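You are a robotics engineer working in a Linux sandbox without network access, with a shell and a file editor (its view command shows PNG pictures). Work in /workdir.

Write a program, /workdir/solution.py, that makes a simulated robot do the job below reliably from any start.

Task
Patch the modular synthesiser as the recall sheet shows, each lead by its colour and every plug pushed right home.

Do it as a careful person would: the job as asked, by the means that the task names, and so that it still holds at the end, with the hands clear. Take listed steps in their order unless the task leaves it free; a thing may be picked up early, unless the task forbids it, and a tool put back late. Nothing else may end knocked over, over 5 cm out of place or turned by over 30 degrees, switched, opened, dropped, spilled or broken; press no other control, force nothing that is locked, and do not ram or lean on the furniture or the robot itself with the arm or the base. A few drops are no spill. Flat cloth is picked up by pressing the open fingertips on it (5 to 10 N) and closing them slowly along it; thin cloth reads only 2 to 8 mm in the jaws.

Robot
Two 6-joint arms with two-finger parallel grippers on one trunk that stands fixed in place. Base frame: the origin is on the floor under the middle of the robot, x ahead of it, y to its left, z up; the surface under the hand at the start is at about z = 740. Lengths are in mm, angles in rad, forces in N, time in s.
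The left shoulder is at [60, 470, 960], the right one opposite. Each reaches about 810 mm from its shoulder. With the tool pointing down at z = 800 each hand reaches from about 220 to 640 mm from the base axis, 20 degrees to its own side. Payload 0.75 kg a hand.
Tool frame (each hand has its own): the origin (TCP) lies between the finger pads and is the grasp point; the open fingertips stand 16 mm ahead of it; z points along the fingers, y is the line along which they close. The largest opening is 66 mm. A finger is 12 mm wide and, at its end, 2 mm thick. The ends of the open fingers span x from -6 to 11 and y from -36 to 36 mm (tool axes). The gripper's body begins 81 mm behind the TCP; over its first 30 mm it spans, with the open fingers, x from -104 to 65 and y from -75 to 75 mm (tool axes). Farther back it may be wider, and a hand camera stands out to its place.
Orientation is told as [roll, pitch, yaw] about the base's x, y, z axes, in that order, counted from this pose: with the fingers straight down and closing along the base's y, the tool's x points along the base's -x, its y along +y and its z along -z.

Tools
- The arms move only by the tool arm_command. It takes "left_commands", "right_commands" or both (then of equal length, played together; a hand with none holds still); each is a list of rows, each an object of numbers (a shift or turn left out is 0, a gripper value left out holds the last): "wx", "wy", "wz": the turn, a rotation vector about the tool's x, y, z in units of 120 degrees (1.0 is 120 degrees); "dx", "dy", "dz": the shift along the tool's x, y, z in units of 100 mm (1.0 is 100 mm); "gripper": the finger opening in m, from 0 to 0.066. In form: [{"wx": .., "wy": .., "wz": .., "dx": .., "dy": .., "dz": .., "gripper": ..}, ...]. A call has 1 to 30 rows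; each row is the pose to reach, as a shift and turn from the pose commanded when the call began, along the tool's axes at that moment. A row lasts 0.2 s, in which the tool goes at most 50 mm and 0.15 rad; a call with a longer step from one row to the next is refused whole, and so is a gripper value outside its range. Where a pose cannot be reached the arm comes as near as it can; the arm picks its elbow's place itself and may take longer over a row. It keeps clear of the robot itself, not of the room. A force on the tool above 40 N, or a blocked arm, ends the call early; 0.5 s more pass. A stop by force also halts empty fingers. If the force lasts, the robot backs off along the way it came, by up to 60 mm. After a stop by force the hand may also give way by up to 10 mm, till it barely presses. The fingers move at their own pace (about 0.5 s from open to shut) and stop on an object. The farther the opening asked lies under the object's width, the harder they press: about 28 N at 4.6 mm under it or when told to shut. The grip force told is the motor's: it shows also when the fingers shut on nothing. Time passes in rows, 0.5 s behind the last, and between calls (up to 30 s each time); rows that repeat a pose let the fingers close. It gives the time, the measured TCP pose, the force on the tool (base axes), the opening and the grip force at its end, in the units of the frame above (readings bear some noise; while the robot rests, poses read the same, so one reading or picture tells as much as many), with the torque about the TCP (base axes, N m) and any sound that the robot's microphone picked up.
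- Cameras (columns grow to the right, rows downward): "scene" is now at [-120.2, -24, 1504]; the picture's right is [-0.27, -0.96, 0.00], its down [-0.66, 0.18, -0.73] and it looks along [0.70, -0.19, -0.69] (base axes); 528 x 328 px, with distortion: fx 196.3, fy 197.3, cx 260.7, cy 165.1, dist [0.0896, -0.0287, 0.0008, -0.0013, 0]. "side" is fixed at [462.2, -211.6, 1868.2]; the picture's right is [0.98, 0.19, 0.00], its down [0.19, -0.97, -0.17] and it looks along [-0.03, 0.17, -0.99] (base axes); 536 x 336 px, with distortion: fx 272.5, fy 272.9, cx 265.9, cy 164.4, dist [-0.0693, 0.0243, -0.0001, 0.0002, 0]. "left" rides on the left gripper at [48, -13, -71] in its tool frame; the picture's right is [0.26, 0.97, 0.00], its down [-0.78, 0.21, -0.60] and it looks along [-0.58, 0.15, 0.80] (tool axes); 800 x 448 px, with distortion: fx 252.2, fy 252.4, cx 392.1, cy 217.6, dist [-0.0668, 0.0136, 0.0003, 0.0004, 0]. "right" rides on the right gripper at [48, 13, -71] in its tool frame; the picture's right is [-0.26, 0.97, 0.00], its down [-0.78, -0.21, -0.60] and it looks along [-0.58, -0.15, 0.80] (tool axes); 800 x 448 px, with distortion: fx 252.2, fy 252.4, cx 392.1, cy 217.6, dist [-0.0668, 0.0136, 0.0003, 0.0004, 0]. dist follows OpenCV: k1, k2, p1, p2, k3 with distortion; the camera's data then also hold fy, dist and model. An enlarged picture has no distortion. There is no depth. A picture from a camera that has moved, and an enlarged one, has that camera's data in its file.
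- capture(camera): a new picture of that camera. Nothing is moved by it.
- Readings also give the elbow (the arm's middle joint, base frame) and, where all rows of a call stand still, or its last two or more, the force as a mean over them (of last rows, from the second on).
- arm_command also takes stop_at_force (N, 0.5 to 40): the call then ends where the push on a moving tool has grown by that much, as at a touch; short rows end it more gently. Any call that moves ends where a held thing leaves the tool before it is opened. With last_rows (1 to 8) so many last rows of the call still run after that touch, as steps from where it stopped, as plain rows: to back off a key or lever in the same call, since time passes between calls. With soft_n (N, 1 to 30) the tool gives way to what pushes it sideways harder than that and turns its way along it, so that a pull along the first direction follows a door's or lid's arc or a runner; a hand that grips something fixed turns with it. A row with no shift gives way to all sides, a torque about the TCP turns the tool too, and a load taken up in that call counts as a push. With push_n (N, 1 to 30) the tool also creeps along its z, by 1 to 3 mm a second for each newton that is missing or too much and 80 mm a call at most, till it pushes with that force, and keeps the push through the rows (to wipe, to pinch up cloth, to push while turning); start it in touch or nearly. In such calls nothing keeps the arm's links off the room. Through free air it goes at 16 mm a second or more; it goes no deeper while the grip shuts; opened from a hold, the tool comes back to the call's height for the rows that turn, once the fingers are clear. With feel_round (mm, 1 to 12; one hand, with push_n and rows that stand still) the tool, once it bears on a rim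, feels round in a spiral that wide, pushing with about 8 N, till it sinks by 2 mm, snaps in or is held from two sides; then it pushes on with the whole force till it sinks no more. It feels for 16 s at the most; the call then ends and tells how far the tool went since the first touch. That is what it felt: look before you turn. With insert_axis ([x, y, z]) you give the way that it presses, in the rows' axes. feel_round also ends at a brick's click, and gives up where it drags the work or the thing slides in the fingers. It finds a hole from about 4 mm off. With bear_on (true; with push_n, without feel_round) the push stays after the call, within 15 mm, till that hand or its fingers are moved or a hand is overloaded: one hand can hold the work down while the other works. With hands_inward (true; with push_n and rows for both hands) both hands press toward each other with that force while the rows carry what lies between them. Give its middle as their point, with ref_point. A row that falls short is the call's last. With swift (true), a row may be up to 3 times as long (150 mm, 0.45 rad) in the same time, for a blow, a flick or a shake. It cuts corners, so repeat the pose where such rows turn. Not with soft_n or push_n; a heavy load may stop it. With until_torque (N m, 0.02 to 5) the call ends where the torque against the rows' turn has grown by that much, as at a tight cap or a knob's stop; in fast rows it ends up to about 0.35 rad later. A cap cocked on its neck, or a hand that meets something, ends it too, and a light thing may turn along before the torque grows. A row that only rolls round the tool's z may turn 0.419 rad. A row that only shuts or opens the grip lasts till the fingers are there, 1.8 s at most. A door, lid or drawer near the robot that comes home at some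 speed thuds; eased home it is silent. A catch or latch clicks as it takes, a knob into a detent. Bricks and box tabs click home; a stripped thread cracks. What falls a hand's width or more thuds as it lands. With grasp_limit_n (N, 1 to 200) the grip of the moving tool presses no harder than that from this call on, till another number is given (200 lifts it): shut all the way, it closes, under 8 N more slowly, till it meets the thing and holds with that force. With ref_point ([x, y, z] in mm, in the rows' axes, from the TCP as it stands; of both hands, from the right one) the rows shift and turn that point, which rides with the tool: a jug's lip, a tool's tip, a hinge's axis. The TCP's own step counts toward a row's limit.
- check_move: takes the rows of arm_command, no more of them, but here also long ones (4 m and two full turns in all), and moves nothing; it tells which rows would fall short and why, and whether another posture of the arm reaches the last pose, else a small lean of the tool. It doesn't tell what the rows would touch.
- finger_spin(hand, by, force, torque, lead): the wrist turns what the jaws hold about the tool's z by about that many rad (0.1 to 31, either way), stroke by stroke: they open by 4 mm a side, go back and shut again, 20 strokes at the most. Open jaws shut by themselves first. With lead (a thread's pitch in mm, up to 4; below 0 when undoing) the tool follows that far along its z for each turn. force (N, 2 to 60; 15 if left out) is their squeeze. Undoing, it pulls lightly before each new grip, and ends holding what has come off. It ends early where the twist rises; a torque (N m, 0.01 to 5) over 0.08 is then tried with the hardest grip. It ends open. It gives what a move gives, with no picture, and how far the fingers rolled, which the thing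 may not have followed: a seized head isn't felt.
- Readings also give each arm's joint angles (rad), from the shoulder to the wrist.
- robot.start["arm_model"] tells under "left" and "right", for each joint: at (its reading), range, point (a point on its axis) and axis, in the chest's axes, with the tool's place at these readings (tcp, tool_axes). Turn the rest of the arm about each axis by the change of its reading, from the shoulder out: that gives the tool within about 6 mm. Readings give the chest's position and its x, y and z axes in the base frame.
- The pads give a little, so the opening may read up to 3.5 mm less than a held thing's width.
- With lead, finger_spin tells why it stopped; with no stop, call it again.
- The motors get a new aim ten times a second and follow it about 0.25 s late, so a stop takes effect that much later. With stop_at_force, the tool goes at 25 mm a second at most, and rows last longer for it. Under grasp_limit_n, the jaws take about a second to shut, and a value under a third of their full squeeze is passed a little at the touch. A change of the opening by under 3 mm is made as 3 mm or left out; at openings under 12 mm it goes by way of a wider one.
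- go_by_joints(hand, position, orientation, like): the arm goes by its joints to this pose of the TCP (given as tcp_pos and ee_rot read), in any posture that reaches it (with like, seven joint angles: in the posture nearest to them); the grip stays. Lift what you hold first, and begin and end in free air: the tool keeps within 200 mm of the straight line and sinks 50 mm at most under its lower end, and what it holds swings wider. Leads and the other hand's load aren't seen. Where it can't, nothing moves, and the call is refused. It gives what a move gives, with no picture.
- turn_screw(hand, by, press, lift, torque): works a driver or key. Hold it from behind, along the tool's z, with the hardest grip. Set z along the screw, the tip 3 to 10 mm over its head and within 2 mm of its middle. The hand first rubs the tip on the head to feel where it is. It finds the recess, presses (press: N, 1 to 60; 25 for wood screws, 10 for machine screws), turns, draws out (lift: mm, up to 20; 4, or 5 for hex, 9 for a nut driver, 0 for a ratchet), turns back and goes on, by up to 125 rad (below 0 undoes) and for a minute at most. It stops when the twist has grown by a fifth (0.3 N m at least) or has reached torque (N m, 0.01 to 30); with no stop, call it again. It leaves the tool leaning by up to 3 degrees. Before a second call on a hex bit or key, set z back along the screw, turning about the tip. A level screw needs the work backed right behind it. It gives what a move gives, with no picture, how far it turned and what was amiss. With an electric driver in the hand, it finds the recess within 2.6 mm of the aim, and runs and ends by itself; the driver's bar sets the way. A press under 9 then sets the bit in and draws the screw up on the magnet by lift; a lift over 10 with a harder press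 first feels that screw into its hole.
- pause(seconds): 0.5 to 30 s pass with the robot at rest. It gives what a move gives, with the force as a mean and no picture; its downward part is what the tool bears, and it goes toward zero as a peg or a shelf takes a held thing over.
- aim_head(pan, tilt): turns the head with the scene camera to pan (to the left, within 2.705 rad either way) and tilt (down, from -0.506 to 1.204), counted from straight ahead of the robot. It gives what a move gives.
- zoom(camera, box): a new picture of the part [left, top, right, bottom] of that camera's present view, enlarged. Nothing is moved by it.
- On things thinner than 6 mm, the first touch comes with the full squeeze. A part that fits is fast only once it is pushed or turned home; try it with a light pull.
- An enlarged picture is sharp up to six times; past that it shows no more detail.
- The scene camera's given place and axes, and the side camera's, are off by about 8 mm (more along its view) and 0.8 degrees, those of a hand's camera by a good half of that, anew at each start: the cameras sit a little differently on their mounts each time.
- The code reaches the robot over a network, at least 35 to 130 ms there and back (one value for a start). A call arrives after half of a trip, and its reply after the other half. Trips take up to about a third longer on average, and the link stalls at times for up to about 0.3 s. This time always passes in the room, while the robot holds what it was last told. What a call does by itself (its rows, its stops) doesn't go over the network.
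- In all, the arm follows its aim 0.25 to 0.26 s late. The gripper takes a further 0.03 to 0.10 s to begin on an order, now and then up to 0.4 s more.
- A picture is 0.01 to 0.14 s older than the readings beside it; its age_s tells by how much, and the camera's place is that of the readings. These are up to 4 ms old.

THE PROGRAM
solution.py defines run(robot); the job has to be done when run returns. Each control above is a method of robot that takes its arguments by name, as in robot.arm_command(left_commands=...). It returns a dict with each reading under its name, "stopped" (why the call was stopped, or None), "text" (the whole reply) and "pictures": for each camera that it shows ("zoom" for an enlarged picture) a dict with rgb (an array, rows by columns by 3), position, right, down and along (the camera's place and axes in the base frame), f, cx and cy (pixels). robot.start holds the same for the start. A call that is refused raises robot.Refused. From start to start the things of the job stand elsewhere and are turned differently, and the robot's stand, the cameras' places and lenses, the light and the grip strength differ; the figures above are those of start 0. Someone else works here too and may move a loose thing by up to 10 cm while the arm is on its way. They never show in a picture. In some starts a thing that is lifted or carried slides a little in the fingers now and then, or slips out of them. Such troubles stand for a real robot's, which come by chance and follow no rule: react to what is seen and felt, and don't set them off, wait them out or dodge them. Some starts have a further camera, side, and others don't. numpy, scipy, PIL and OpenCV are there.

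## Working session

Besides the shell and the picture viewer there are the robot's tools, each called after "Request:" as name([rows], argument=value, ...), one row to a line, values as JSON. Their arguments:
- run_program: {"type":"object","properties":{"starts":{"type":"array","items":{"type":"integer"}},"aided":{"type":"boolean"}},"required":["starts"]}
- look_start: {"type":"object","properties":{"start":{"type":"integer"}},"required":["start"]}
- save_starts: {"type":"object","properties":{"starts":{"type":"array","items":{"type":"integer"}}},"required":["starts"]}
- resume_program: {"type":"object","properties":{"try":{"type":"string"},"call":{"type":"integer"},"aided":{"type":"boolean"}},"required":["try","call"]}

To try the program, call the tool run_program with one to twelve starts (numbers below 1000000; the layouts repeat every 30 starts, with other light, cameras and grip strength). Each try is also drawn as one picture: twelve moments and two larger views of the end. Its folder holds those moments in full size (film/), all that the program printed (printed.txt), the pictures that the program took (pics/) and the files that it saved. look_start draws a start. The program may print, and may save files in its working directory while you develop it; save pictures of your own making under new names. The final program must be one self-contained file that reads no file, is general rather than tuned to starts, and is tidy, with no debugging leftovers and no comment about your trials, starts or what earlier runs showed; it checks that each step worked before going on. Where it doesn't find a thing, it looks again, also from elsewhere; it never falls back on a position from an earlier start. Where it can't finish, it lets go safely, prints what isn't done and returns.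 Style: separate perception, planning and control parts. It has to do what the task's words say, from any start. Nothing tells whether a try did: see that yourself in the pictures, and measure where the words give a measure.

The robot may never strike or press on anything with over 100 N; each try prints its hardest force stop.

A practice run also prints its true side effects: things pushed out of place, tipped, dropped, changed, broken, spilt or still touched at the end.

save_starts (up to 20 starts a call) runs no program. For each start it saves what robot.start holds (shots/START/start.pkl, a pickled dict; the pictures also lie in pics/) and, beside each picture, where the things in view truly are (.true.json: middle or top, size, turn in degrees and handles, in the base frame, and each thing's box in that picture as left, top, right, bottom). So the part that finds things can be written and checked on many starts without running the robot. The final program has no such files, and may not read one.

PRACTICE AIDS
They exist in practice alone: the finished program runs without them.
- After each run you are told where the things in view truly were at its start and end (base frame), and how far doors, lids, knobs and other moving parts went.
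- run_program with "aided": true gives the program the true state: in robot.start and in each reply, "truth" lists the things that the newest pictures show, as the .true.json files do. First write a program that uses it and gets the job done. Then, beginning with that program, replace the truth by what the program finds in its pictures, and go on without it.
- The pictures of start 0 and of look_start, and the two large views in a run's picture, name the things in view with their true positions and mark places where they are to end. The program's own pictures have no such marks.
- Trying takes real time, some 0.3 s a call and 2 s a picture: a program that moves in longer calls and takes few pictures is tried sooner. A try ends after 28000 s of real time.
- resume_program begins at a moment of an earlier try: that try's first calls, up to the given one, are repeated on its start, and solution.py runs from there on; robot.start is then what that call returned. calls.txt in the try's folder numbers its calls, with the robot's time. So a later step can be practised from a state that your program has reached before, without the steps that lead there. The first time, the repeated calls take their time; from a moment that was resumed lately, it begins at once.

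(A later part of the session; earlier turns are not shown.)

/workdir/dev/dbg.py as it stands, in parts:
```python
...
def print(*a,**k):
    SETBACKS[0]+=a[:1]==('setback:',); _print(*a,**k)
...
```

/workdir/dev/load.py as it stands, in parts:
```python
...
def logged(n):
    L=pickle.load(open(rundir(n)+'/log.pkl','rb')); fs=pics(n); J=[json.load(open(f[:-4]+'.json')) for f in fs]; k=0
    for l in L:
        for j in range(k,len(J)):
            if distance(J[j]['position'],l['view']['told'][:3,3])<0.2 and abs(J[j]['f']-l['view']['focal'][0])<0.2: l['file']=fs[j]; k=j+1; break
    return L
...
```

```bash
cd /workdir; grep -E "^>|setback|hangs|lying|HEARD|STOPPED|  >(pick|insert|unplug|lay)" runs/034_start43/printed.txt | cut -c1-210 | head -70
```

```text
>prepare None t=0 c=0
>take_stock None left False t=77 c=42
  lying left {'yellow': [[598, 330, 746], [606, 361, 747]], 'blue': [[615, 219, 747], [632, 259, 747]], 'red': [[493, 482, 747], [476, 440, 747]]} {'yellow': 3.0, 'blue': 0.0, 'red': 0.0}
>take_stock None right False t=84 c=46
  lying right {'white': [[423, -340, 748], [442, -327, 747]], 'green': [[534, -245, 747], [542, -284, 747]], 'purple': [[638, -382, 747], [621, -424, 747]]} {'white': 4.0, 'green': 0.0, 'purple': 0.0}
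>patch_lead green t=93 c=51
  >pick green right t=93 c=51
    hangs [ 280.3  -77.7 1046.7] [ 0. -0.  1.]
  >insert green left 4 t=138 c=79
  >insert green left 10 t=207 c=121
>take_stock green right False t=246 c=146
  lying right {'purple': [[637, -382, 747], [620, -424, 747]]} {'purple': 0.0}
>take_stock green left True t=251 c=150
  lying left {'yellow': [[605, 330, 747], [607, 361, 746]], 'red': [[493, 482, 747], [475, 441, 747]], 'blue': [[633, 259, 747], [616, 219, 747]]} {'yellow': 3.0, 'red': 0.0, 'blue': 0.0}
>take_stock green right True t=274 c=163
  lying right {'purple': [[638, -382, 747], [620, -424, 747]], 'white': [[581, 44, 747]]} {'purple': 0.0, 'white': 0.0}
>patch_lead white t=296 c=176
  >pick white right t=296 c=176
setback: no posture was found to pick up the white lead
>take_stock white left False t=304 c=187
  lying left {'yellow': [[598, 330, 747], [606, 361, 746]], 'red': [[493, 482, 747], [475, 441, 747]], 'blue': [[632, 259, 747], [616, 220, 747]]} {'yellow': 0.0, 'red': 0.0, 'blue': 0.0}
>take_stock white right False t=310 c=191
  lying right {'purple': [[638, -382, 747], [620, -424, 747]]} {'purple': 0.0}
>take_stock white left True t=318 c=196
  lying left {'yellow': [[599, 330, 746], [606, 361, 747]], 'red': [[493, 482, 747], [475, 441, 748]], 'blue': [[633, 259, 747], [616, 219, 747]]} {'yellow': 3.0, 'red': 0.0, 'blue': 0.0}
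>take_stock white right True t=340 c=209
  lying right {'purple': [[638, -382, 747], [620, -423, 747]]} {'purple': 0.0}
>patch_lead red t=362 c=222
  >pick red left t=367 c=223
    hangs [ 287.8   74.8 1027.1] [-0.1  0.   1. ]
  >insert red right 7 t=412 c=252
  >insert red right 9 t=474 c=288
>take_stock red left False t=511 c=311
  lying left {'yellow': [[598, 330, 747], [607, 361, 746]], 'blue': [[616, 219, 747], [632, 259, 747]]} {'yellow': 0.0, 'blue': 0.0}
>take_stock red left True t=516 c=315
  lying left {'yellow': [[599, 330, 746], [605, 361, 747]], 'blue': [[632, 259, 747], [616, 219, 747]]} {'yellow': 3.0, 'blue': 0.0}
>take_stock red right True t=536 c=327
  lying right {'white': [[409, -143, 809]], 'purple': [[638, -382, 747], [623, -424, 747]]} {'white': 0.0, 'purple': 0.0}
>patch_lead purple t=558 c=340
  >pick purple right t=558 c=340
    hangs [ 243.9  -44.1 1035.5] [-0.  -0.2  1. ]
  >insert purple left 11 t=646 c=396
  >insert purple right 12 t=676 c=413
>take_stock purple right False t=715 c=438
  lying right {} {}
>take_stock purple left True t=720 c=442
  lying left {'yellow': [[599, 330, 746], [607, 361, 746]], 'blue': [[632, 259, 747], [616, 219, 747]]} {'yellow': 3.0, 'blue': 0.0}
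>take_stock purple right True t=740 c=455
  lying right {'white': [[403, -144, 809]]} {'white': 0.0}
>patch_lead white t=760 c=468
  >pick white right t=760 c=468
    STOPPED stopped in row 14 (right hand): the arm was blocked; the commanded pose is now the measure
setback: a free move was cut short (stopped in row 14 (right hand): the arm was blocked; the commanded pose is now the measured one)
    HEARD heard: thud, thud
    STOPPED stopped in row 19 (right hand): the held thing left the tool; the commanded pose is now th
setback: a free move was cut short (stopped in row 19 (right hand): the held thing left the tool; the commanded pose is now the measured one)
setback: the right hand does not hold the white plug
>take_stock white left False t=795 c=500
  lying left {'yellow': [[603, 331, 746], [606, 361, 746]], 'blue': [[632, 259, 747], [616, 220, 747]]} {'yellow': 0.0, 'blue': 0.0}
>take_stock white right False t=801 c=504
  lying right {'white': [[559, -21, 746]]} {'white': 0.6}
>patch_lead white t=808 c=509
  >pick white right t=808 c=509
setback: no posture was found to pick up the white lead
>take_stock white left False t=814 c=520
  lying left {'yellow': [[605, 333, 747], [607, 361, 746]], 'blue': [[616, 219, 747], [632, 259, 747]]} {'yellow': 0.0, 'blue': 0.0}
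>take_stock white right False t=820 c=524
  lying right {'white': [[559, -21, 746]]} {'white': 0.9}
>patch_lead white t=828 c=529
  >pick white right t=828 c=529
```

```bash
cd /workdir; python3 - <<'E'
exec(open("dev/load.py").read())
L=logged('34.43')
print([(n,l['tag'][:9],l.get('side',l.get('cam'))[:2],round(l['t'])) for n,l in enumerate(L) if l['tag'] in('survey','snap','see_still') and n<200])
E
```

```text
[(14, 'survey', 'le', 81), (15, 'survey', 'le', 84), (16, 'survey', 'ri', 90), (17, 'survey', 'ri', 93), (24, 'see_still', 'le', 128), (25, 'see_still', 'le', 128), (26, 'see_still', 'le', 128), (45, 'snap', 'si', 246), (46, 'snap', 'sc', 246), (47, 'survey', 'ri', 248), (48, 'survey', 'ri', 251), (49, 'survey', 'le', 256), (50, 'survey', 'le', 260), (51, 'survey', 'le', 263), (52, 'survey', 'le', 267), (53, 'survey', 'le', 270), (54, 'survey', 'le', 274), (55, 'survey', 'ri', 279), (56, 'survey', 'ri', 283), (57, 'survey', 'ri', 286), (58, 'survey', 'ri', 289), (59, 'survey', 'ri', 293), (60, 'survey', 'ri', 296), (61, 'snap', 'si', 296), (62, 'snap', 'sc', 296), (63, 'snap', 'si', 304), (64, 'snap', 'sc', 304), (65, 'survey', 'le', 306), (66, 'survey', 'le', 310), (67, 'survey', 'ri', 315), (68, 'survey', 'ri', 318), (69, 'survey', 'le', 323), (70, 'survey', 'le', 326), (71, 'survey', 'le', 329), (72, 'survey', 'le', 333), (73, 'survey', 'le', 337), (74, 'survey', 'le', 340), (75, 'survey', 'ri', 346), (76, 'survey', 'ri', 349), (77, 'survey', 'ri', 352), (78, 'survey', 'ri', 356), (79, 'survey', 'ri', 359), (80, 'survey', 'ri', 362), (87, 'see_still', 'ri', 400), (88, 'see_still', 'ri', 400), (89, 'see_still', 'ri', 400), (108, 'snap', 'si', 511), (109, 'snap', 'sc', 511), (110, 'survey', 'le', 514), (111, 'survey', 'le', 516), (112, 'survey', 'le', 519), (113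, 'survey', 'le', 522), (114, 'survey', 'le', 525), (115, 'survey', 'le', 529), (116, 'survey', 'le', 532), (117, 'survey', 'le', 536), (118, 'survey', 'ri', 541), (119, 'survey', 'ri', 545), (120, 'survey', 'ri', 548), (121, 'survey', 'ri', 551), (122, 'survey', 'ri', 554), (123, 'survey', 'ri', 558), (142, 'see_still', 'le', 637), (143, 'see_still', 'le', 637), (144, 'see_still', 'le', 637), (157, 'snap', 'si', 715), (158, 'snap', 'sc', 715), (159, 'survey', 'ri', 717), (160, 'survey', 'ri', 720), (161, 'survey', 'le', 724), (162, 'survey', 'le', 727), (163, 'survey', 'le', 730), (164, 'survey', 'le', 734), (165, 'survey', 'le', 737), (166, 'survey', 'le', 740), (167, 'survey', 'ri', 745), (168, 'survey', 'ri', 748), (169, 'survey', 'ri', 751), (170, 'survey', 'ri', 754), (171, 'survey', 'ri', 758), (172, 'survey', 'ri', 760), (178, 'snap', 'si', 780), (179, 'snap', 'sc', 780), (181, 'snap', 'si', 786), (182, 'snap', 'sc', 786), (183, 'snap', 'si', 795), (184, 'snap', 'sc', 795), (185, 'survey', 'le', 798), (186, 'survey', 'le', 801), (187, 'survey', 'ri', 806), (188, 'survey', 'ri', 808), (189, 'snap', 'si', 808), (190, 'snap', 'sc', 808), (191, 'snap', 'si', 814), (192, 'snap', 'sc', 814), (193, 'survey', 'le', 817), (194, 'survey', 'le', 820), (195, 'survey', 'ri', 825), (196, 'survey', 'ri', 828), (197, 'snap', 'si', 828), (198, 'snap', 'sc', 828), (199, 'snap', 'si', 833)]
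```

```bash
cd /workdir && wc -l src/*.py && cat src/a_head.py src/b_arm.py src/c_view.py
```

```text
   125 src/a_head.py
    89 src/b_arm.py
    87 src/c_view.py
   242 src/d_panel.py
   285 src/e_plug.py
    59 src/f_sheet.py
   174 src/k_room.py
   225 src/l_plan.py
   193 src/m_rig.py
   191 src/n_job.py
   447 src/o_hands.py
   228 src/p_job.py
  2345 total
"""Patch the modular synthesiser as its recall sheet shows."""
import collections
import contextlib
import functools
import itertools
import math
import time
from dataclasses import dataclass, field

import cv2
import numpy as np
from scipy import ndimage
from scipy.optimize import least_squares
from scipy.spatial.distance import cdist
from scipy.spatial.transform import Rotation

# --------------------------------------------------------------------------------------------------
# Geometry (mm, rad; a pose is a 4 x 4 matrix)
# --------------------------------------------------------------------------------------------------

UP = np.array([0.0, 0.0, 1.0])
FINGERS_DOWN = np.diag([-1.0, 1.0, -1.0])
deg = np.radians


def unit(v):
    v = np.asarray(v, float)
    return v / np.linalg.norm(v, axis=-1, keepdims=True)


def distance(a, b):
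    return np.linalg.norm(np.subtract(a, b), axis=-1)


def angle_between(a, b):
    return np.arccos(np.clip(unit(a) @ unit(b), -1.0, 1.0))


def ramp(value, low, high):
    return np.clip((value - low) / (high - low), 0.0, 1.0)


def wrap(angle):
    return (angle + np.pi) % (2 * np.pi) - np.pi


def turn(vector):
    return cv2.Rodrigues(np.asarray(vector, float))[0]


def turn_vector(matrix):
    return Rotation.from_matrix(matrix).as_rotvec()


def turn_y(angle):
    c, s = math.cos(angle), math.sin(angle)
    return np.array([[c, 0.0, s], [0.0, 1.0, 0.0], [-s, 0.0, c]])


def turn_z(angle):
    c, s = math.cos(angle), math.sin(angle)
    return np.array([[c, -s, 0.0], [s, c, 0.0], [0.0, 0.0, 1.0]])


def turn_onto(a, b):
    """The smallest rotation that takes direction a to direction b."""
    axis = np.cross(unit(a), unit(b))
    return turn(axis / max(np.linalg.norm(axis), 1e-9) * angle_between(a, b))


def basis(axis):
    """Some right-handed axes whose third one is this."""
    x, y, z = axis
    side = np.array([-y, x, 0.0] if abs(z) < 0.9 else [0.0, -z, y])
    a, b, c = side = side / math.hypot(*side)
    return np.array([side, [y * c - z * b, z * a - x * c, x * b - y * a], axis]).T


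def pose(axes=np.eye(3), place=(0.0, 0.0, 0.0)):
    matrix = np.eye(4)
    matrix[:3, :3], matrix[:3, 3] = axes, place
    return matrix


def inverse(matrix):
    return pose(matrix[:3, :3].T, -matrix[:3, :3].T @ matrix[:3, 3])


def apply(matrix, points):
    return np.asarray(points, float) @ matrix[:3, :3].T + matrix[:3, 3]


def shifted(matrix, shift):
    return pose(matrix[:3, :3], matrix[:3, 3] + shift)


def nudge(six):
    return pose(turn(six[:3]), six[3:])


def blend(a, b, share):
    between = turn_vector(a[:3, :3].T @ b[:3, :3])
    return pose(a[:3, :3] @ turn(between * share), a[:3, 3] + (b[:3, 3] - a[:3, 3]) * share)


def mean_pose(matrices):
    matrices = np.array(matrices)
    return pose(Rotation.from_matrix(matrices[:, :3, :3]).mean().as_matrix(), matrices[:, :3, 3].mean(axis=0))


def gap_between(a, b):
    """Distance and angle between two poses."""
    cosine = (np.trace(a[:3, :3].T @ b[:3, :3]) - 1) / 2
    return distance(a[:3, 3], b[:3, 3]), np.arccos(np.clip(cosine, -1.0, 1.0))


def heading(azimuth):
    return np.array([np.cos(azimuth), np.sin(azimuth), 0.0])


def tool_axes(azimuth, tilt, roll):
    """Axes of a tool that leans from straight down toward an azimuth, and is rolled about its fingers."""
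    return turn_z(azimuth) @ turn_y(-tilt) @ FINGERS_DOWN @ turn_z(roll)


# --------------------------------------------------------------------------------------------------
# Arm model
# --------------------------------------------------------------------------------------------------

SIDES = ("left", "right")
UPPER_ARM, UPPER_ARM_BEND = np.hypot(300.0, 60.0), np.arctan2(60.0, 300.0)
FOREARM, WRIST_TO_TCP = 300.0, 199.7


def told_pose(reply, side):
    """A tool's pose as the readings tell it."""
    return pose(Rotation.from_euler("xyz", reply[f"{side}_ee_rot"]).as_matrix() @ FINGERS_DOWN, reply[f"{side}_tcp_pos"])


class ArmModel:
    """Kinematics of one arm: as its motors read it, and as it truly stands once calibrated."""

    # joint offsets, turn and shift of the shoulder, turn and shift of the camera on its mount
    ERROR_SPREAD = np.r_[deg([1.5, 1.0, 1.0, 4.0, 3.0, 2.0]), deg([0.7, 0.7, 0.1]), [2.0] * 3,
                         deg([0.6] * 3), [4.0, 3.0, 5.0]]

    def __init__(self, side, start):
        told = start["arm_model"][side]
        self.side = side
        self.sign = -1 if side == "left" else 1
        self.shoulder = np.add(start["chest position"], told["point"][1])
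        self.low, self.high = np.delete(np.array(told["range"]), 2, axis=0).T
        self.lens = View(start["pictures"][side])
        self.told_mount = inverse(told_pose(start, side)) @ self.lens.told
        self.set_errors(np.zeros(len(self.ERROR_SPREAD)))

    def set_errors(self, errors):
        self.errors = errors
        self.offsets = errors[:6]
        self.base = pose(place=self.shoulder) @ nudge(errors[6:12]) @ pose(place=-self.shoulder)
        self.mount = nudge(errors[12:18]) @ self.told_mount

    def chain(self, joints):
        """Elbow, wrist and tool pose of an ideal arm."""
        waist = turn_z(self.sign * joints[0])
        elbow = self.shoulder + (waist @ turn_y(joints[1] + UPPER_ARM_BEND))[:, 2] * UPPER_ARM
        forearm = waist @ turn_y(joints[1] + joints[2])
        wrist = elbow + forearm[:, 2] * FOREARM
        axes = forearm @ turn_z(self.sign * joints[3]) @ turn_y(joints[4]) @ turn_z(self.sign * joints[5])
        return elbow, wrist, pose(axes, wrist + axes[:, 2] * WRIST_TO_TCP)

    def read_pose(self, joints):
        return self.chain(joints)[2]

    def true_pose(self, joints):
        return self.base @ self.chain(joints + self.offsets)[2]

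    def true_camera(self, told_camera, joints):
        told = self.read_pose(joints) @ self.told_mount
        return told_camera @ inverse(told) @ self.true_pose(joints) @ self.mount

    def posture(self, tool, margin=0.08):
        """The joint readings that truly put the tool at this pose, or None if they lie too near a limit."""
        tool = inverse(self.base) @ tool
        x, y, z = tool[:3, 3] - tool[:3, 2] * WRIST_TO_TCP - self.shoulder
        span = math.hypot(x, y, z)
        if not 60.0 < span < UPPER_ARM + FOREARM - 1.0:
            return None
        waist, slope = math.atan2(y, x), math.atan2(math.hypot(x, y), z)
        lift = slope - math.acos((UPPER_ARM ** 2 + span ** 2 - FOREARM ** 2) / (2 * UPPER_ARM * span)) - UPPER_ARM_BEND
        fore = slope + math.acos((FOREARM ** 2 + span ** 2 - UPPER_ARM ** 2) / (2 * FOREARM * span))
        rest = (turn_z(waist) @ turn_y(fore)).T @ tool[:3, :3]
        joints = np.array([self.sign * waist, lift, fore - lift, self.sign * math.atan2(rest[1, 2], rest[0, 2]),
                           math.acos(min(max(rest[2, 2], -1.0), 1.0)),
                           self.sign * math.atan2(rest[2, 1], -rest[2, 0])]) - self.offsets
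        return joints if self.margin(joints) > margin else None

    def margin(self, joints):
        """How far the posture is from the joints' stops, a stretched elbow, a straight wrist and an upturned hand."""
        return min((joints - self.low).min(), (self.high - joints).min(), joints[2] - UPPER_ARM_BEND - 0.2,
                   joints[4] - 0.12, joints[4] + self.offsets[4] - 0.12, np.pi - abs(joints[3] + joints[5]))

    def line(self, joints, target, margin=0.02):
        """The postures along a straight line to a true pose, or None if the arm can't follow it."""
        here, path = self.true_pose(joints), [joints]
        shift, angle = gap_between(here, target)
        count = int(max(shift / 12.0, angle / 0.08)) + 1
        for step in range(count):
            path.append(self.posture(blend(here, target, (step + 1) / count), margin))
            if path[-1] is None or np.abs(path[-1] - path[-2]).max() > 0.5:
                return None
        return path[1:]


# --------------------------------------------------------------------------------------------------
# Perception: pictures
# --------------------------------------------------------------------------------------------------

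class View:
    """A picture with its lens and the pose of its camera (x right, y down, z along the view)."""

    def __init__(self, picture):
        self.rgb = np.array(picture["rgb"], np.float32, order="C")
        self.size = np.array(self.rgb.shape[1::-1])
        self.focal = np.array([picture["f"], picture.get("fy") or picture["f"]], float)
        self.centre = np.array([picture["cx"], picture["cy"]], float)
        self.bend = np.zeros(5) if picture.get("dist") is None else np.asarray(picture["dist"], float)
        u, _, v = np.linalg.svd(np.c_[picture["right"], picture["down"], picture["along"]])
        self.told = pose(u @ v, picture["position"])
        self.camera = self.told
        self.joints = self.told_mount = None

    @property
    def eye(self):
        return self.camera[:3, 3]

    def project(self, points, camera=None):
        """Pixels of points; those behind the camera land far outside the picture."""
        local = apply(inverse(self.camera if camera is None else camera), points)
        depth = np.maximum(local[..., 2], 1e-3)
        x, y = np.clip(local[..., 0] / depth, -4, 4), np.clip(local[..., 1] / depth, -4, 4)
        k1, k2, p1, p2, k3 = self.bend
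        r = np.minimum(x * x + y * y, 5.0)
        gain = 1 + r * (k1 + r * (k2 + r * k3))
        bent = np.stack([x * gain + 2 * p1 * x * y + p2 * (r + 2 * x * x),
                         y * gain + p1 * (r + 2 * y * y) + 2 * p2 * x * y], axis=-1)
        return np.where(local[..., 2:] > 1.0, bent * self.focal + self.centre, -1e4)

    def rays(self, pixels):
        pixels = np.asarray(pixels, float)
        lens = np.array([[self.focal[0], 0, self.centre[0]], [0, self.focal[1], self.centre[1]], [0, 0, 1]])
        flat = cv2.undistortPointsIter(pixels.reshape(-1, 1, 2), lens, self.bend, None, None,
                                       (cv2.TERM_CRITERIA_COUNT, 30, 0)).reshape(-1, 2)
        return unit(np.c_[flat, np.ones(len(flat))] @ self.camera[:3, :3].T).reshape(pixels.shape[:-1] + (3,))

    def on_level(self, pixels, height):
        rays = self.rays(pixels)
        return self.eye + rays * ((height - self.eye[2]) / np.minimum(rays[..., 2:], -1e-6))

    def shows(self, points, border=0.0):
        pixels = self.project(points)
        return np.all((pixels >= border) & (pixels <= self.size - 1 - border), axis=-1)

    def scale_at(self, point):
        """Pixels to the millimetre at this point."""
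        return self.focal[0] / max((point - self.eye) @ self.camera[:3, 2], 1.0)

    def zoom_box(self, camera, points, margin):
        """The part of the picture that holds these points, with a margin in mm, from another place of the camera."""
        pixels, size = self.project(points, camera), self.size
        spare = margin * self.focal[0] / distance(points, camera[:3, 3]).min()
        low, high = np.clip(pixels.min(axis=0) - spare, 0, size), np.clip(pixels.max(axis=0) + spare, 0, size)
        half = size * np.clip(((high - low) / size).max(), 1 / 6, 1.0) / 2
        middle = np.clip((low + high) / 2, half, size - half)
        return [int(edge) for edge in np.r_[middle - half, middle + half].round()]

    def blank(self, frame, half_x, half_y):
        """Blackens a rectangle on the x-y plane of a frame."""
        steps = np.linspace(-1.0, 1.0, 40)
        pixels = self.project(apply(frame, [(x * half_x, y * half_y, 0.0) for x in steps for y in steps]))
        if len(pixels := pixels[pixels[:, 0] > -1e4]):
            cv2.fillConvexPoly(self.rgb, cv2.convexHull(pixels.astype(np.int32)), (0, 0, 0))

    def flatten(self, image, frame, xs, ys):
        """The image as it lies on the x-y plane of a frame; rows follow xs, columns follow ys."""
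        grid = np.stack(np.broadcast_arrays(xs[:, None], ys[None, :], 0.0), axis=-1)
        return sample(image, self.project(apply(frame, grid)))


def sample(image, pixels):
    """Image values at pixels (an array of two or three dimensions); zero outside the image."""
    pixels = np.asarray(pixels, np.float32)
    if pixels.ndim == 2:
        return sample(image, pixels[None])[0]
    return cv2.remap(image, pixels[..., 0], pixels[..., 1], cv2.INTER_LINEAR)


def peak_offset(before, at, after):
    return (after - before) / np.maximum(2 * (2 * at - before - after), 1e-9)
```

```bash
cd /workdir && cat src/m_rig.py src/n_job.py
```

```text
# --------------------------------------------------------------------------------------------------
# Control: the hands
# --------------------------------------------------------------------------------------------------

ROW_TIME, ROW_SHIFT, ROW_TURN, ROW_JOINT, MOST_ROWS = 0.2, 44.0, 0.135, 0.2, 30
FRICTION_BAND = np.array([4.5, 12.5, 7.0, 4.0, 3.0, 4.0]) / 1000  # how far a joint trails its aim, either way


class Setback(Exception):
    """A step did not work; the job goes on from what is seen next."""


class Stopped(Setback):
    """Something held an arm back on its way through free air."""


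@contextlib.contextmanager
def attempt():
    """Runs a step that may fail without ending the job."""
    try:
        yield
    except Setback as setback:
        print("setback:", setback)


class Hand:
    """The latest readings of one arm, and the joint angles that its motors aim at."""

    def __init__(self, side, start):
        self.side = side
        self.model = ArmModel(side, start)
        self.take(start)
        self.forget_aim()
        self.held = None
        self.tint = np.ones(3, np.float32)

    def take(self, reply):
        self.joints = np.delete(np.array(reply[f"{self.side}_joint angles"], float), 2)
        self.read = told_pose(reply, self.side)
        self.gap = reply[f"{self.side}_finger_gap"]
        self.force = np.array(reply.get(f"{self.side}_mean force") or reply[f"{self.side}_contact_force"], float)

    @property
    def pose(self):
        return self.read @ inverse(self.model.read_pose(self.joints)) @ self.model.true_pose(self.joints)

    def plug(self, joints=None):
        """Where the held plug is, now or in another posture."""
        return self.held.moved(self.pose if joints is None else self.model.true_pose(joints))

    def sag(self, joints):
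        """How far the arm's weight takes its joints from their aim."""
        elbow, wrist, tool = self.model.chain(joints)
        out = [(point - self.model.shoulder) @ heading(self.model.sign * joints[0]) for point in (elbow, wrist, tool[:3, 3])]
        return np.array([0.0, 2e-5 * (out[1] + out[2]), 1.3e-5 * (out[1] + out[2] - 2 * out[0]), 0.0, 0.003, 0.0])

    def offset(self):
        """How far the joints rest from their aim, friction aside."""
        return self.joints - self.aim - self.trail

    def aims_along(self, path, offset=None):
        """The aims that draw the joints along a path against their weight and friction."""
        aims, trail, last = [], self.trail, self.joints
        for joints in path:
            trail = np.clip(trail - 20.0 * np.sign(joints - last) * np.maximum(np.abs(joints - last) - 0.0006, 0.0),
                            -FRICTION_BAND, FRICTION_BAND)
            aims.append(joints - trail - (self.sag(joints) if offset is None else offset))
            last = joints
        return aims

    def aim_at(self, aim):
        self.trail = np.clip(self.trail - (aim - self.aim), -FRICTION_BAND, FRICTION_BAND)
        self.aim = aim

    def forget_aim(self):
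        """Takes it that the joints rest where their weight alone leaves them."""
        self.aim, self.trail = self.joints - self.sag(self.joints), np.zeros(6)

    def step_to(self, aim):
        return inverse(self.model.read_pose(self.aim)) @ self.model.read_pose(aim)

    def line_to(self, target):
        """The postures along a straight line from here to a true pose."""
        path = self.model.line(self.joints, self.model.true_pose(self.joints) @ inverse(self.pose) @ target)
        if path is None:
            raise Setback(f"the {self.side} hand can't reach {target[:3, 3].round()}")
        return path

    def balls(self, joints=None, gap=None):
        return arm_balls(self.model, self.joints if joints is None else joints, self.gap if gap is None else gap,
                         NO_BALLS if self.held is None else plug_balls(self.held))


class Rig:
    """Motions of the two hands, and their cameras."""

    def __init__(self, robot):
        self.robot = robot
        self.hands = {side: Hand(side, robot.start) for side in SIDES}
        self.reply, self.sounds = robot.start, collections.Counter()

    def call(self, name, **arguments):
        try:
            reply = getattr(self.robot, name)(**arguments)
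        except self.robot.Refused as refusal:
            raise Setback(f"{name} was refused: {refusal}") from refusal
        self.sounds.update(sound for sound in ("snap", "pop") if sound in reply["text"].partition("heard:")[2])
        if "left_tcp_pos" in reply:
            self.reply = reply
            for hand in self.hands.values():
                hand.take(reply)
        return reply

    def pause(self, seconds):
        self.call("pause", seconds=seconds)

    def look(self, hand, points=None, margin=8.0):
        """A picture from the hand's camera, enlarged round some points if they are given."""
        if points is None:
            reply = self.call("capture", camera=hand.side)
        else:
            reply = self.call("zoom", camera=hand.side, box=hand.model.lens.zoom_box(hand.pose @ hand.model.mount, points, margin))
        view = View(next(iter(reply["pictures"].values())))
        view.rgb /= hand.tint
        view.joints, view.told_mount = hand.joints, inverse(hand.read) @ view.told
        view.camera = hand.model.true_camera(view.told, view.joints)
        hand.read = view.told @ inverse(hand.model.told_mount)
        return view

    def command(self, steps, gap=None, **options):
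        """Runs each hand's list of steps (poses in its tool frame) as one call; tells whether they ran to their end."""
        rows = {f"{hand.side}_commands": [command_row(step, gap) for step in path] for hand, path in steps.items()}
        reply = self.call("arm_command", **rows, **options)
        return not reply["stopped"] and "out of reach" not in reply["text"]

    def play(self, aims, gap=None):
        """Runs each hand's list of aims as one call."""
        went_on = self.command({hand: [hand.step_to(aim) for aim in path] for hand, path in aims.items()}, gap)
        for hand, path in aims.items():
            for aim in path:
                hand.aim_at(aim)
            if not went_on:
                hand.forget_aim()
        return went_on

    def grip(self, hand, gap, rows=2):
        self.play({hand: [hand.aim] * rows}, gap)

    def bear(self, hand, direction, force, rows=10):
        """Pushes along a direction with a force, and gives way to the sides."""
        axis = hand.pose[:3, :3].T @ direction
        went_on = self.command({hand: [pose()] * rows}, push_n=force, insert_axis=list(map(float, axis)), soft_n=2)
        hand.forget_aim()
        hand.aim_at(hand.aims_along(hand.line_to(shifted(hand.pose, 2.0 * direction)))[-1])
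        return went_on

    def follow(self, paths, speed=200.0, gap=None, easing=3):
        """Moves the hands together along lists of postures; tells whether they got to the end."""
        for hand in paths:
            if np.any(np.abs(hand.joints - hand.sag(hand.joints) - hand.aim) > 3 * FRICTION_BAND):
                hand.aim = hand.joints - hand.sag(hand.joints) - hand.trail
        aims = {hand: np.array([hand.aim] + hand.aims_along(path)) for hand, path in paths.items()}
        return all(self.play(call, gap) for call in timetable(aims, speed, easing))

    def ease(self, hand, target, speed=60.0, offset=None):
        """A short straight move, reckoned from how far the joints rest from their aim in free air."""
        aims = np.array([hand.aim] + hand.aims_along(hand.line_to(target), hand.offset() if offset is None else offset))
        return all(self.play(call) for call in timetable({hand: aims}, speed, 2))


def command_row(step, gap):
    values = np.r_[turn_vector(step[:3, :3]) / deg(120), step[:3, 3] / 100]
    row = dict(zip(("wx", "wy", "wz", "dx", "dy", "dz"), map(float, values)))
    return row if gap is None else dict(row, gripper=gap / 1000)


def timetable(aims, speed, easing):
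    """Cuts equally long paths of aims into calls of rows; each call speeds up and slows down over so many rows."""
    def rows_needed(hand, path):
        poses = [hand.model.read_pose(joints) for joints in path]
        shifts, turns = np.array([gap_between(a, b) for a, b in zip(poses, poses[1:])]).T
        return np.max([shifts / min(speed * ROW_TIME, ROW_SHIFT), turns / ROW_TURN,
                       np.abs(np.diff(path, axis=0)).max(axis=1) / ROW_JOINT], axis=0)

    marks = np.r_[0.0, np.cumsum(np.max([rows_needed(*item) for item in aims.items()], axis=0) + 1e-6)]
    calls = math.ceil(marks[-1] / (MOST_ROWS - easing))
    for first, last in itertools.pairwise(np.linspace(0.0, marks[-1], calls + 1)):
        places = np.linspace(first, last, math.ceil(last - first) + 1)[1:]
        places = np.r_[np.full(easing - 1, first), places, np.full(easing, last)]
        yield {hand: list(np.array([np.convolve(np.interp(places, marks, joint), np.ones(easing) / easing, "valid")
                                    for joint in path.T]).T) for hand, path in aims.items()}


# --------------------------------------------------------------------------------------------------
# The job: moving about and taking stock
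# --------------------------------------------------------------------------------------------------

@dataclass
class Stock:
    """The leads on one side of the desk: their plugs, their outlines in each picture, and how they cover each other."""
    plugs: dict = field(default_factory=dict)
    marks: list = field(default_factory=list)
    covers: collections.Counter = field(default_factory=collections.Counter)

    def add(self, colour, plug):
        if all(distance(plug.at(45.0), other.at(45.0)) > 12.0 for other in self.plugs.get(colour, ())):
            self.plugs.setdefault(colour, []).append(plug)

    def clutter(self, colour, plug, spot):
        return max(clutter(marks, colour, plug, spot) for marks in self.marks)

    def hindrance(self, colour):
        """The cost of taking a lead now: for others that lie across it, or where it would be gripped."""
        return (sum(3.0 * ramp(self.covers[colour, other] - self.covers[other, colour], 3.0, 10.0) for other in self.plugs)
                + 1.5 * min(self.clutter(colour, plug, PIN_SPOT) for plug in self.plugs[colour]))


class Workplace:
    """The rig in its room: free moves that keep clear of everything, and the first look round."""

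    def __init__(self, robot):
        self.rig, self.room, self.rng = Rig(robot), Room(), np.random.default_rng(1)
        self.hands = list(self.rig.hands.values())
        self.face = None
        self.lead = None  # the colour of the lead that is being worked on

    def other(self, hand):
        return self.hands[1 - self.hands.index(hand)]

    def holders(self):
        return [hand for hand in self.hands if hand.held is not None]

    def seated_end(self):
        return next(map(self.room.plug_in, self.room.jacks_of(self.lead)), None)

    def cable_gap(self, postures):
        """How far the cable in hand stays from the arms, from looping and from being taut, with some hands in these postures."""
        ends = [hand.plug(postures.get(hand)) for hand in self.holders()] + [self.seated_end()]
        if not self.holders():
            return np.inf
        cable = cable_balls(*ends[:2]) if ends[1] else dangling_balls(ends[0])
        gap = min(apart(cable, arm_balls(hand.model, postures.get(hand, hand.joints), hand.gap)[FINGERS * (hand.held is not None):])
                  for hand in self.hands)
        if len(self.holders()) == 2:
            gap = min([gap] + [20.0 - 0.4 * snare(hand.model.true_pose(postures.get(hand, hand.joints)), plug, other)
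                               for hand, plug, other in zip(self.hands, ends, ends[1::-1]) if fit_to_push(hand.held)])
        return min(max(gap, -5.0) + CABLE_GIVE, slack(*ends[:2]) if ends[1] else np.inf)

    def clearance(self, postures):
        """The least gap with some hands in these postures, and the rest where they are."""
        bodies = {hand: hand.balls(postures.get(hand)) for hand in self.hands}
        return min(apart(*bodies.values()), *(self.room.clearance(bodies[hand]) for hand in postures))

    def travel(self, goals, speed=220.0, gap=None, easing=3):
        """Takes the hands through free air to these postures."""
        def split(joints):
            return dict(zip(goals, joints.reshape(-1, 6)))

        for _ in range(3):
            path = find_route(np.concatenate([hand.joints for hand in goals]), np.concatenate(list(goals.values())),
                              lambda joints: min(self.clearance(split(joints)), self.cable_gap(split(joints))),
                              lambda joints: all(hand.model.margin(part) > 0.08 for hand, part in split(joints).items()),
                              self.rng)
            if path is not None:
                if self.rig.follow(dict(zip(goals, np.split(path, len(goals), axis=1))), speed, gap, easing):
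                    return
                if self.rig.reply["stopped"]:
                    raise Stopped(f"a free move was cut short ({self.rig.reply['stopped']})")
        raise Setback("no clear way was found")

    def rest_posture(self, hand):
        place = np.array([330.0, -hand.model.sign * 430.0, 1060.0])
        return hand.model.posture(pose(tool_axes(bearing(hand.model, place), 0.2, 0.0), place))

    def rest(self, *hands):
        goals = {hand: self.rest_posture(hand) for hand in hands}
        if any(np.abs(joints - hand.joints).max() > 0.05 for hand, joints in goals.items()):
            self.travel(goals)

    def go_look(self, hand, points, azimuths=range(-90, 91, 30), tilts=(0, 15), rolls=range(-90, 91, 15),
                reaches=(330, 380)):
        """Goes where the hand's camera shows most of the points."""
        def merit(joints):
            shown = in_sight(hand.model, hand.model.true_pose(joints), points).mean()
            return 10 * shown + min(self.clearance({hand: joints}), 50.0) / 10 - 0.3 * distance(joints, hand.joints)

        postures = [joints for joints in outlooks(hand.model, points.mean(axis=0), azimuths, tilts, rolls, reaches)
                    if self.clearance({hand: joints}) > 20.0]
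        if not postures:
            raise Setback(f"the {hand.side} hand can't look at {points.mean(axis=0).round()}")
        self.travel({hand: max(postures, key=merit)})

    def find_panel(self):
        """The panel's rough frame, from the first picture that shows enough of its jacks."""
        for x, y in ((400, -20), (330, -120), (470, 80), (470, -120), (330, 80), (560, -20), (400, 220), (400, -260)):
            hand = self.rig.hands["left" if y > 0 else "right"]
            with attempt():
                self.rest(self.other(hand))
                self.go_look(hand, JACKS + [x, y, PANEL_Z])
                view = self.rig.look(hand)
                if (sighting := sight_panel(view)) and len(sighting.jacks) >= 11:
                    frame = view.camera @ inverse(sighting.camera_on_panel)
                    return pose(turn_z(math.atan2(frame[1, 0], frame[0, 0])), [*frame[:2, 3], PANEL_Z])
        raise Setback("the synthesiser was not found")

    def calibrate_arms(self):
        """Looks at the panel from differing postures, to learn how both arms truly stand and where the panel is."""
        self.room.set_panel(self.find_panel())
        jacks, sightings = apply(self.room.panel, JACKS), {side: [] for side in SIDES}
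        for hand in self.hands[::-1]:
            self.rest(self.other(hand))
            azimuths = hand.model.sign * np.arange(5, 96, 15)
            postures = [joints for joints in outlooks(hand.model, jacks.mean(axis=0), azimuths, (0, 15, 30, 45),
                                                      range(-135, 136, 15), (200, 250, 310))
                        if in_sight(hand.model, hand.model.true_pose(joints), jacks).sum() >= 14
                        and self.clearance({hand: joints}) > 50.0]
            for joints in diverse(postures, 6, hand.joints) + postures[::len(postures) // 6 + 1]:
                with attempt():
                    self.travel({hand: joints}, gap=66.0)
                    self.rig.pause(0.5)
                    sightings[hand.side] += filter(None, [sight_panel(self.rig.look(hand))])
                if len(sightings[hand.side]) == 6:
                    break
        arms = {hand.side: hand.model for hand in self.hands}
        for _ in range(2):
            if min(map(len, sightings.values())) < 4:
                raise Setback("the panel was seen too seldom to calibrate the arms")
            for side, arm in arms.items():
                arm.told_mount = mean_pose([sighting.view.told_mount for sighting in sightings[side]])
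            panel, misfits = calibrate(arms, sightings)
            fitting = iter(misfits < 3.0)
            sightings = {side: [sighting for sighting in sightings[side] if next(fitting)] for side in arms}
        note("panel", panel[:3, 3], np.degrees(np.arctan2(panel[1, 0], panel[0, 0])), misfits.max())
        self.room.set_panel(panel)
        self.face = PanelFace(sum(sightings.values(), []))
        for hand in self.hands:
            hand.tint = grey_tint(sightings[hand.side])

    def read_patch(self):
        """Each lead's two jacks, from the recall sheet."""
        corners = np.array([(x, y, 0.0) for x in (-70.0, 70.0) for y in (-230.0, 230.0)])
        for hand, across in itertools.product(self.hands, (0.0, 110.0, -110.0)):
            with attempt():
                self.rest(self.other(hand))
                self.go_look(hand, apply(expected_sheet(self.room.panel), corners + [0.0, across, 0.0]),
                             hand.model.sign * np.array([0, 10, 20]), (45, 55, 65), range(-30, 31, 15), (380, 440))
                for points in (apply(expected_sheet(self.room.panel), corners * 1.25 + [0.0, across, 0.0]), None):
                    if reading := read_sheet(self.rig.look(hand, points), self.room.panel):
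                        self.room.set_sheet(reading[0])
                        return reading[1]
        raise Setback("the recall sheet could not be read")

    def survey(self, side, colours, thorough):
        """What lies on one side of the desk, of the leads of these colours; if thorough, on and round the synthesiser too."""
        hand, stock = self.rig.hands[side], Stock()
        middle, half = np.array([480.0, -hand.model.sign * 300.0]), (290.0, 380.0)
        patches = [(x, middle[1] * 1.1, 250.0) for x in (400.0, 590.0)]
        if thorough:
            x, y = self.room.panel[:2, 3]
            patches += [(x + dx, y - hand.model.sign * dy, 130.0) for dx, dy in ((110, 100), (-90, 100), (-90, 260), (0, 0))]
        for x, y, width in patches:
            points = np.array([(x + dx, y + dy, TABLE_Z) for dx in (-110, 0, 110) for dy in (-width, 0, width)])
            with attempt():
                self.go_look(hand, points, reaches=(380, 430))
                view = self.rig.look(hand, points)
                view.blank(self.room.sheet, *SHEET_HALF_SIZE)
                levels = [([*middle, TABLE_Z], half)] + thorough * [(self.room.panel[:3, 3], (130.0, 200.0))]
                for colour, level in itertools.product(colours, levels):
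                    for plug in lying_plugs(view, colour, *level):
                        if -8.0 < self.room.clearance(plug_balls(plug), ("stand", "plugs")) < 4.0:
                            stock.add(colour, plug)
                view.blank(self.room.panel, 110.0, 180.0)
                marks, covers = lead_marks(view, stock.plugs, middle, half)
                stock.marks.append(marks)
                stock.covers |= covers
        return stock

    def check_panel(self, hand, within=9.0):
        """Looks whether the synthesiser has been shifted; if so, notes its new place and breaks off the step."""
        panel = self.face.find(self.rig.look(hand), self.room.panel)
        if distance(apply(panel, JACKS), apply(self.room.panel, JACKS)).mean() > within:
            self.room.set_panel(panel)
            raise Setback("the synthesiser has been shifted")
```

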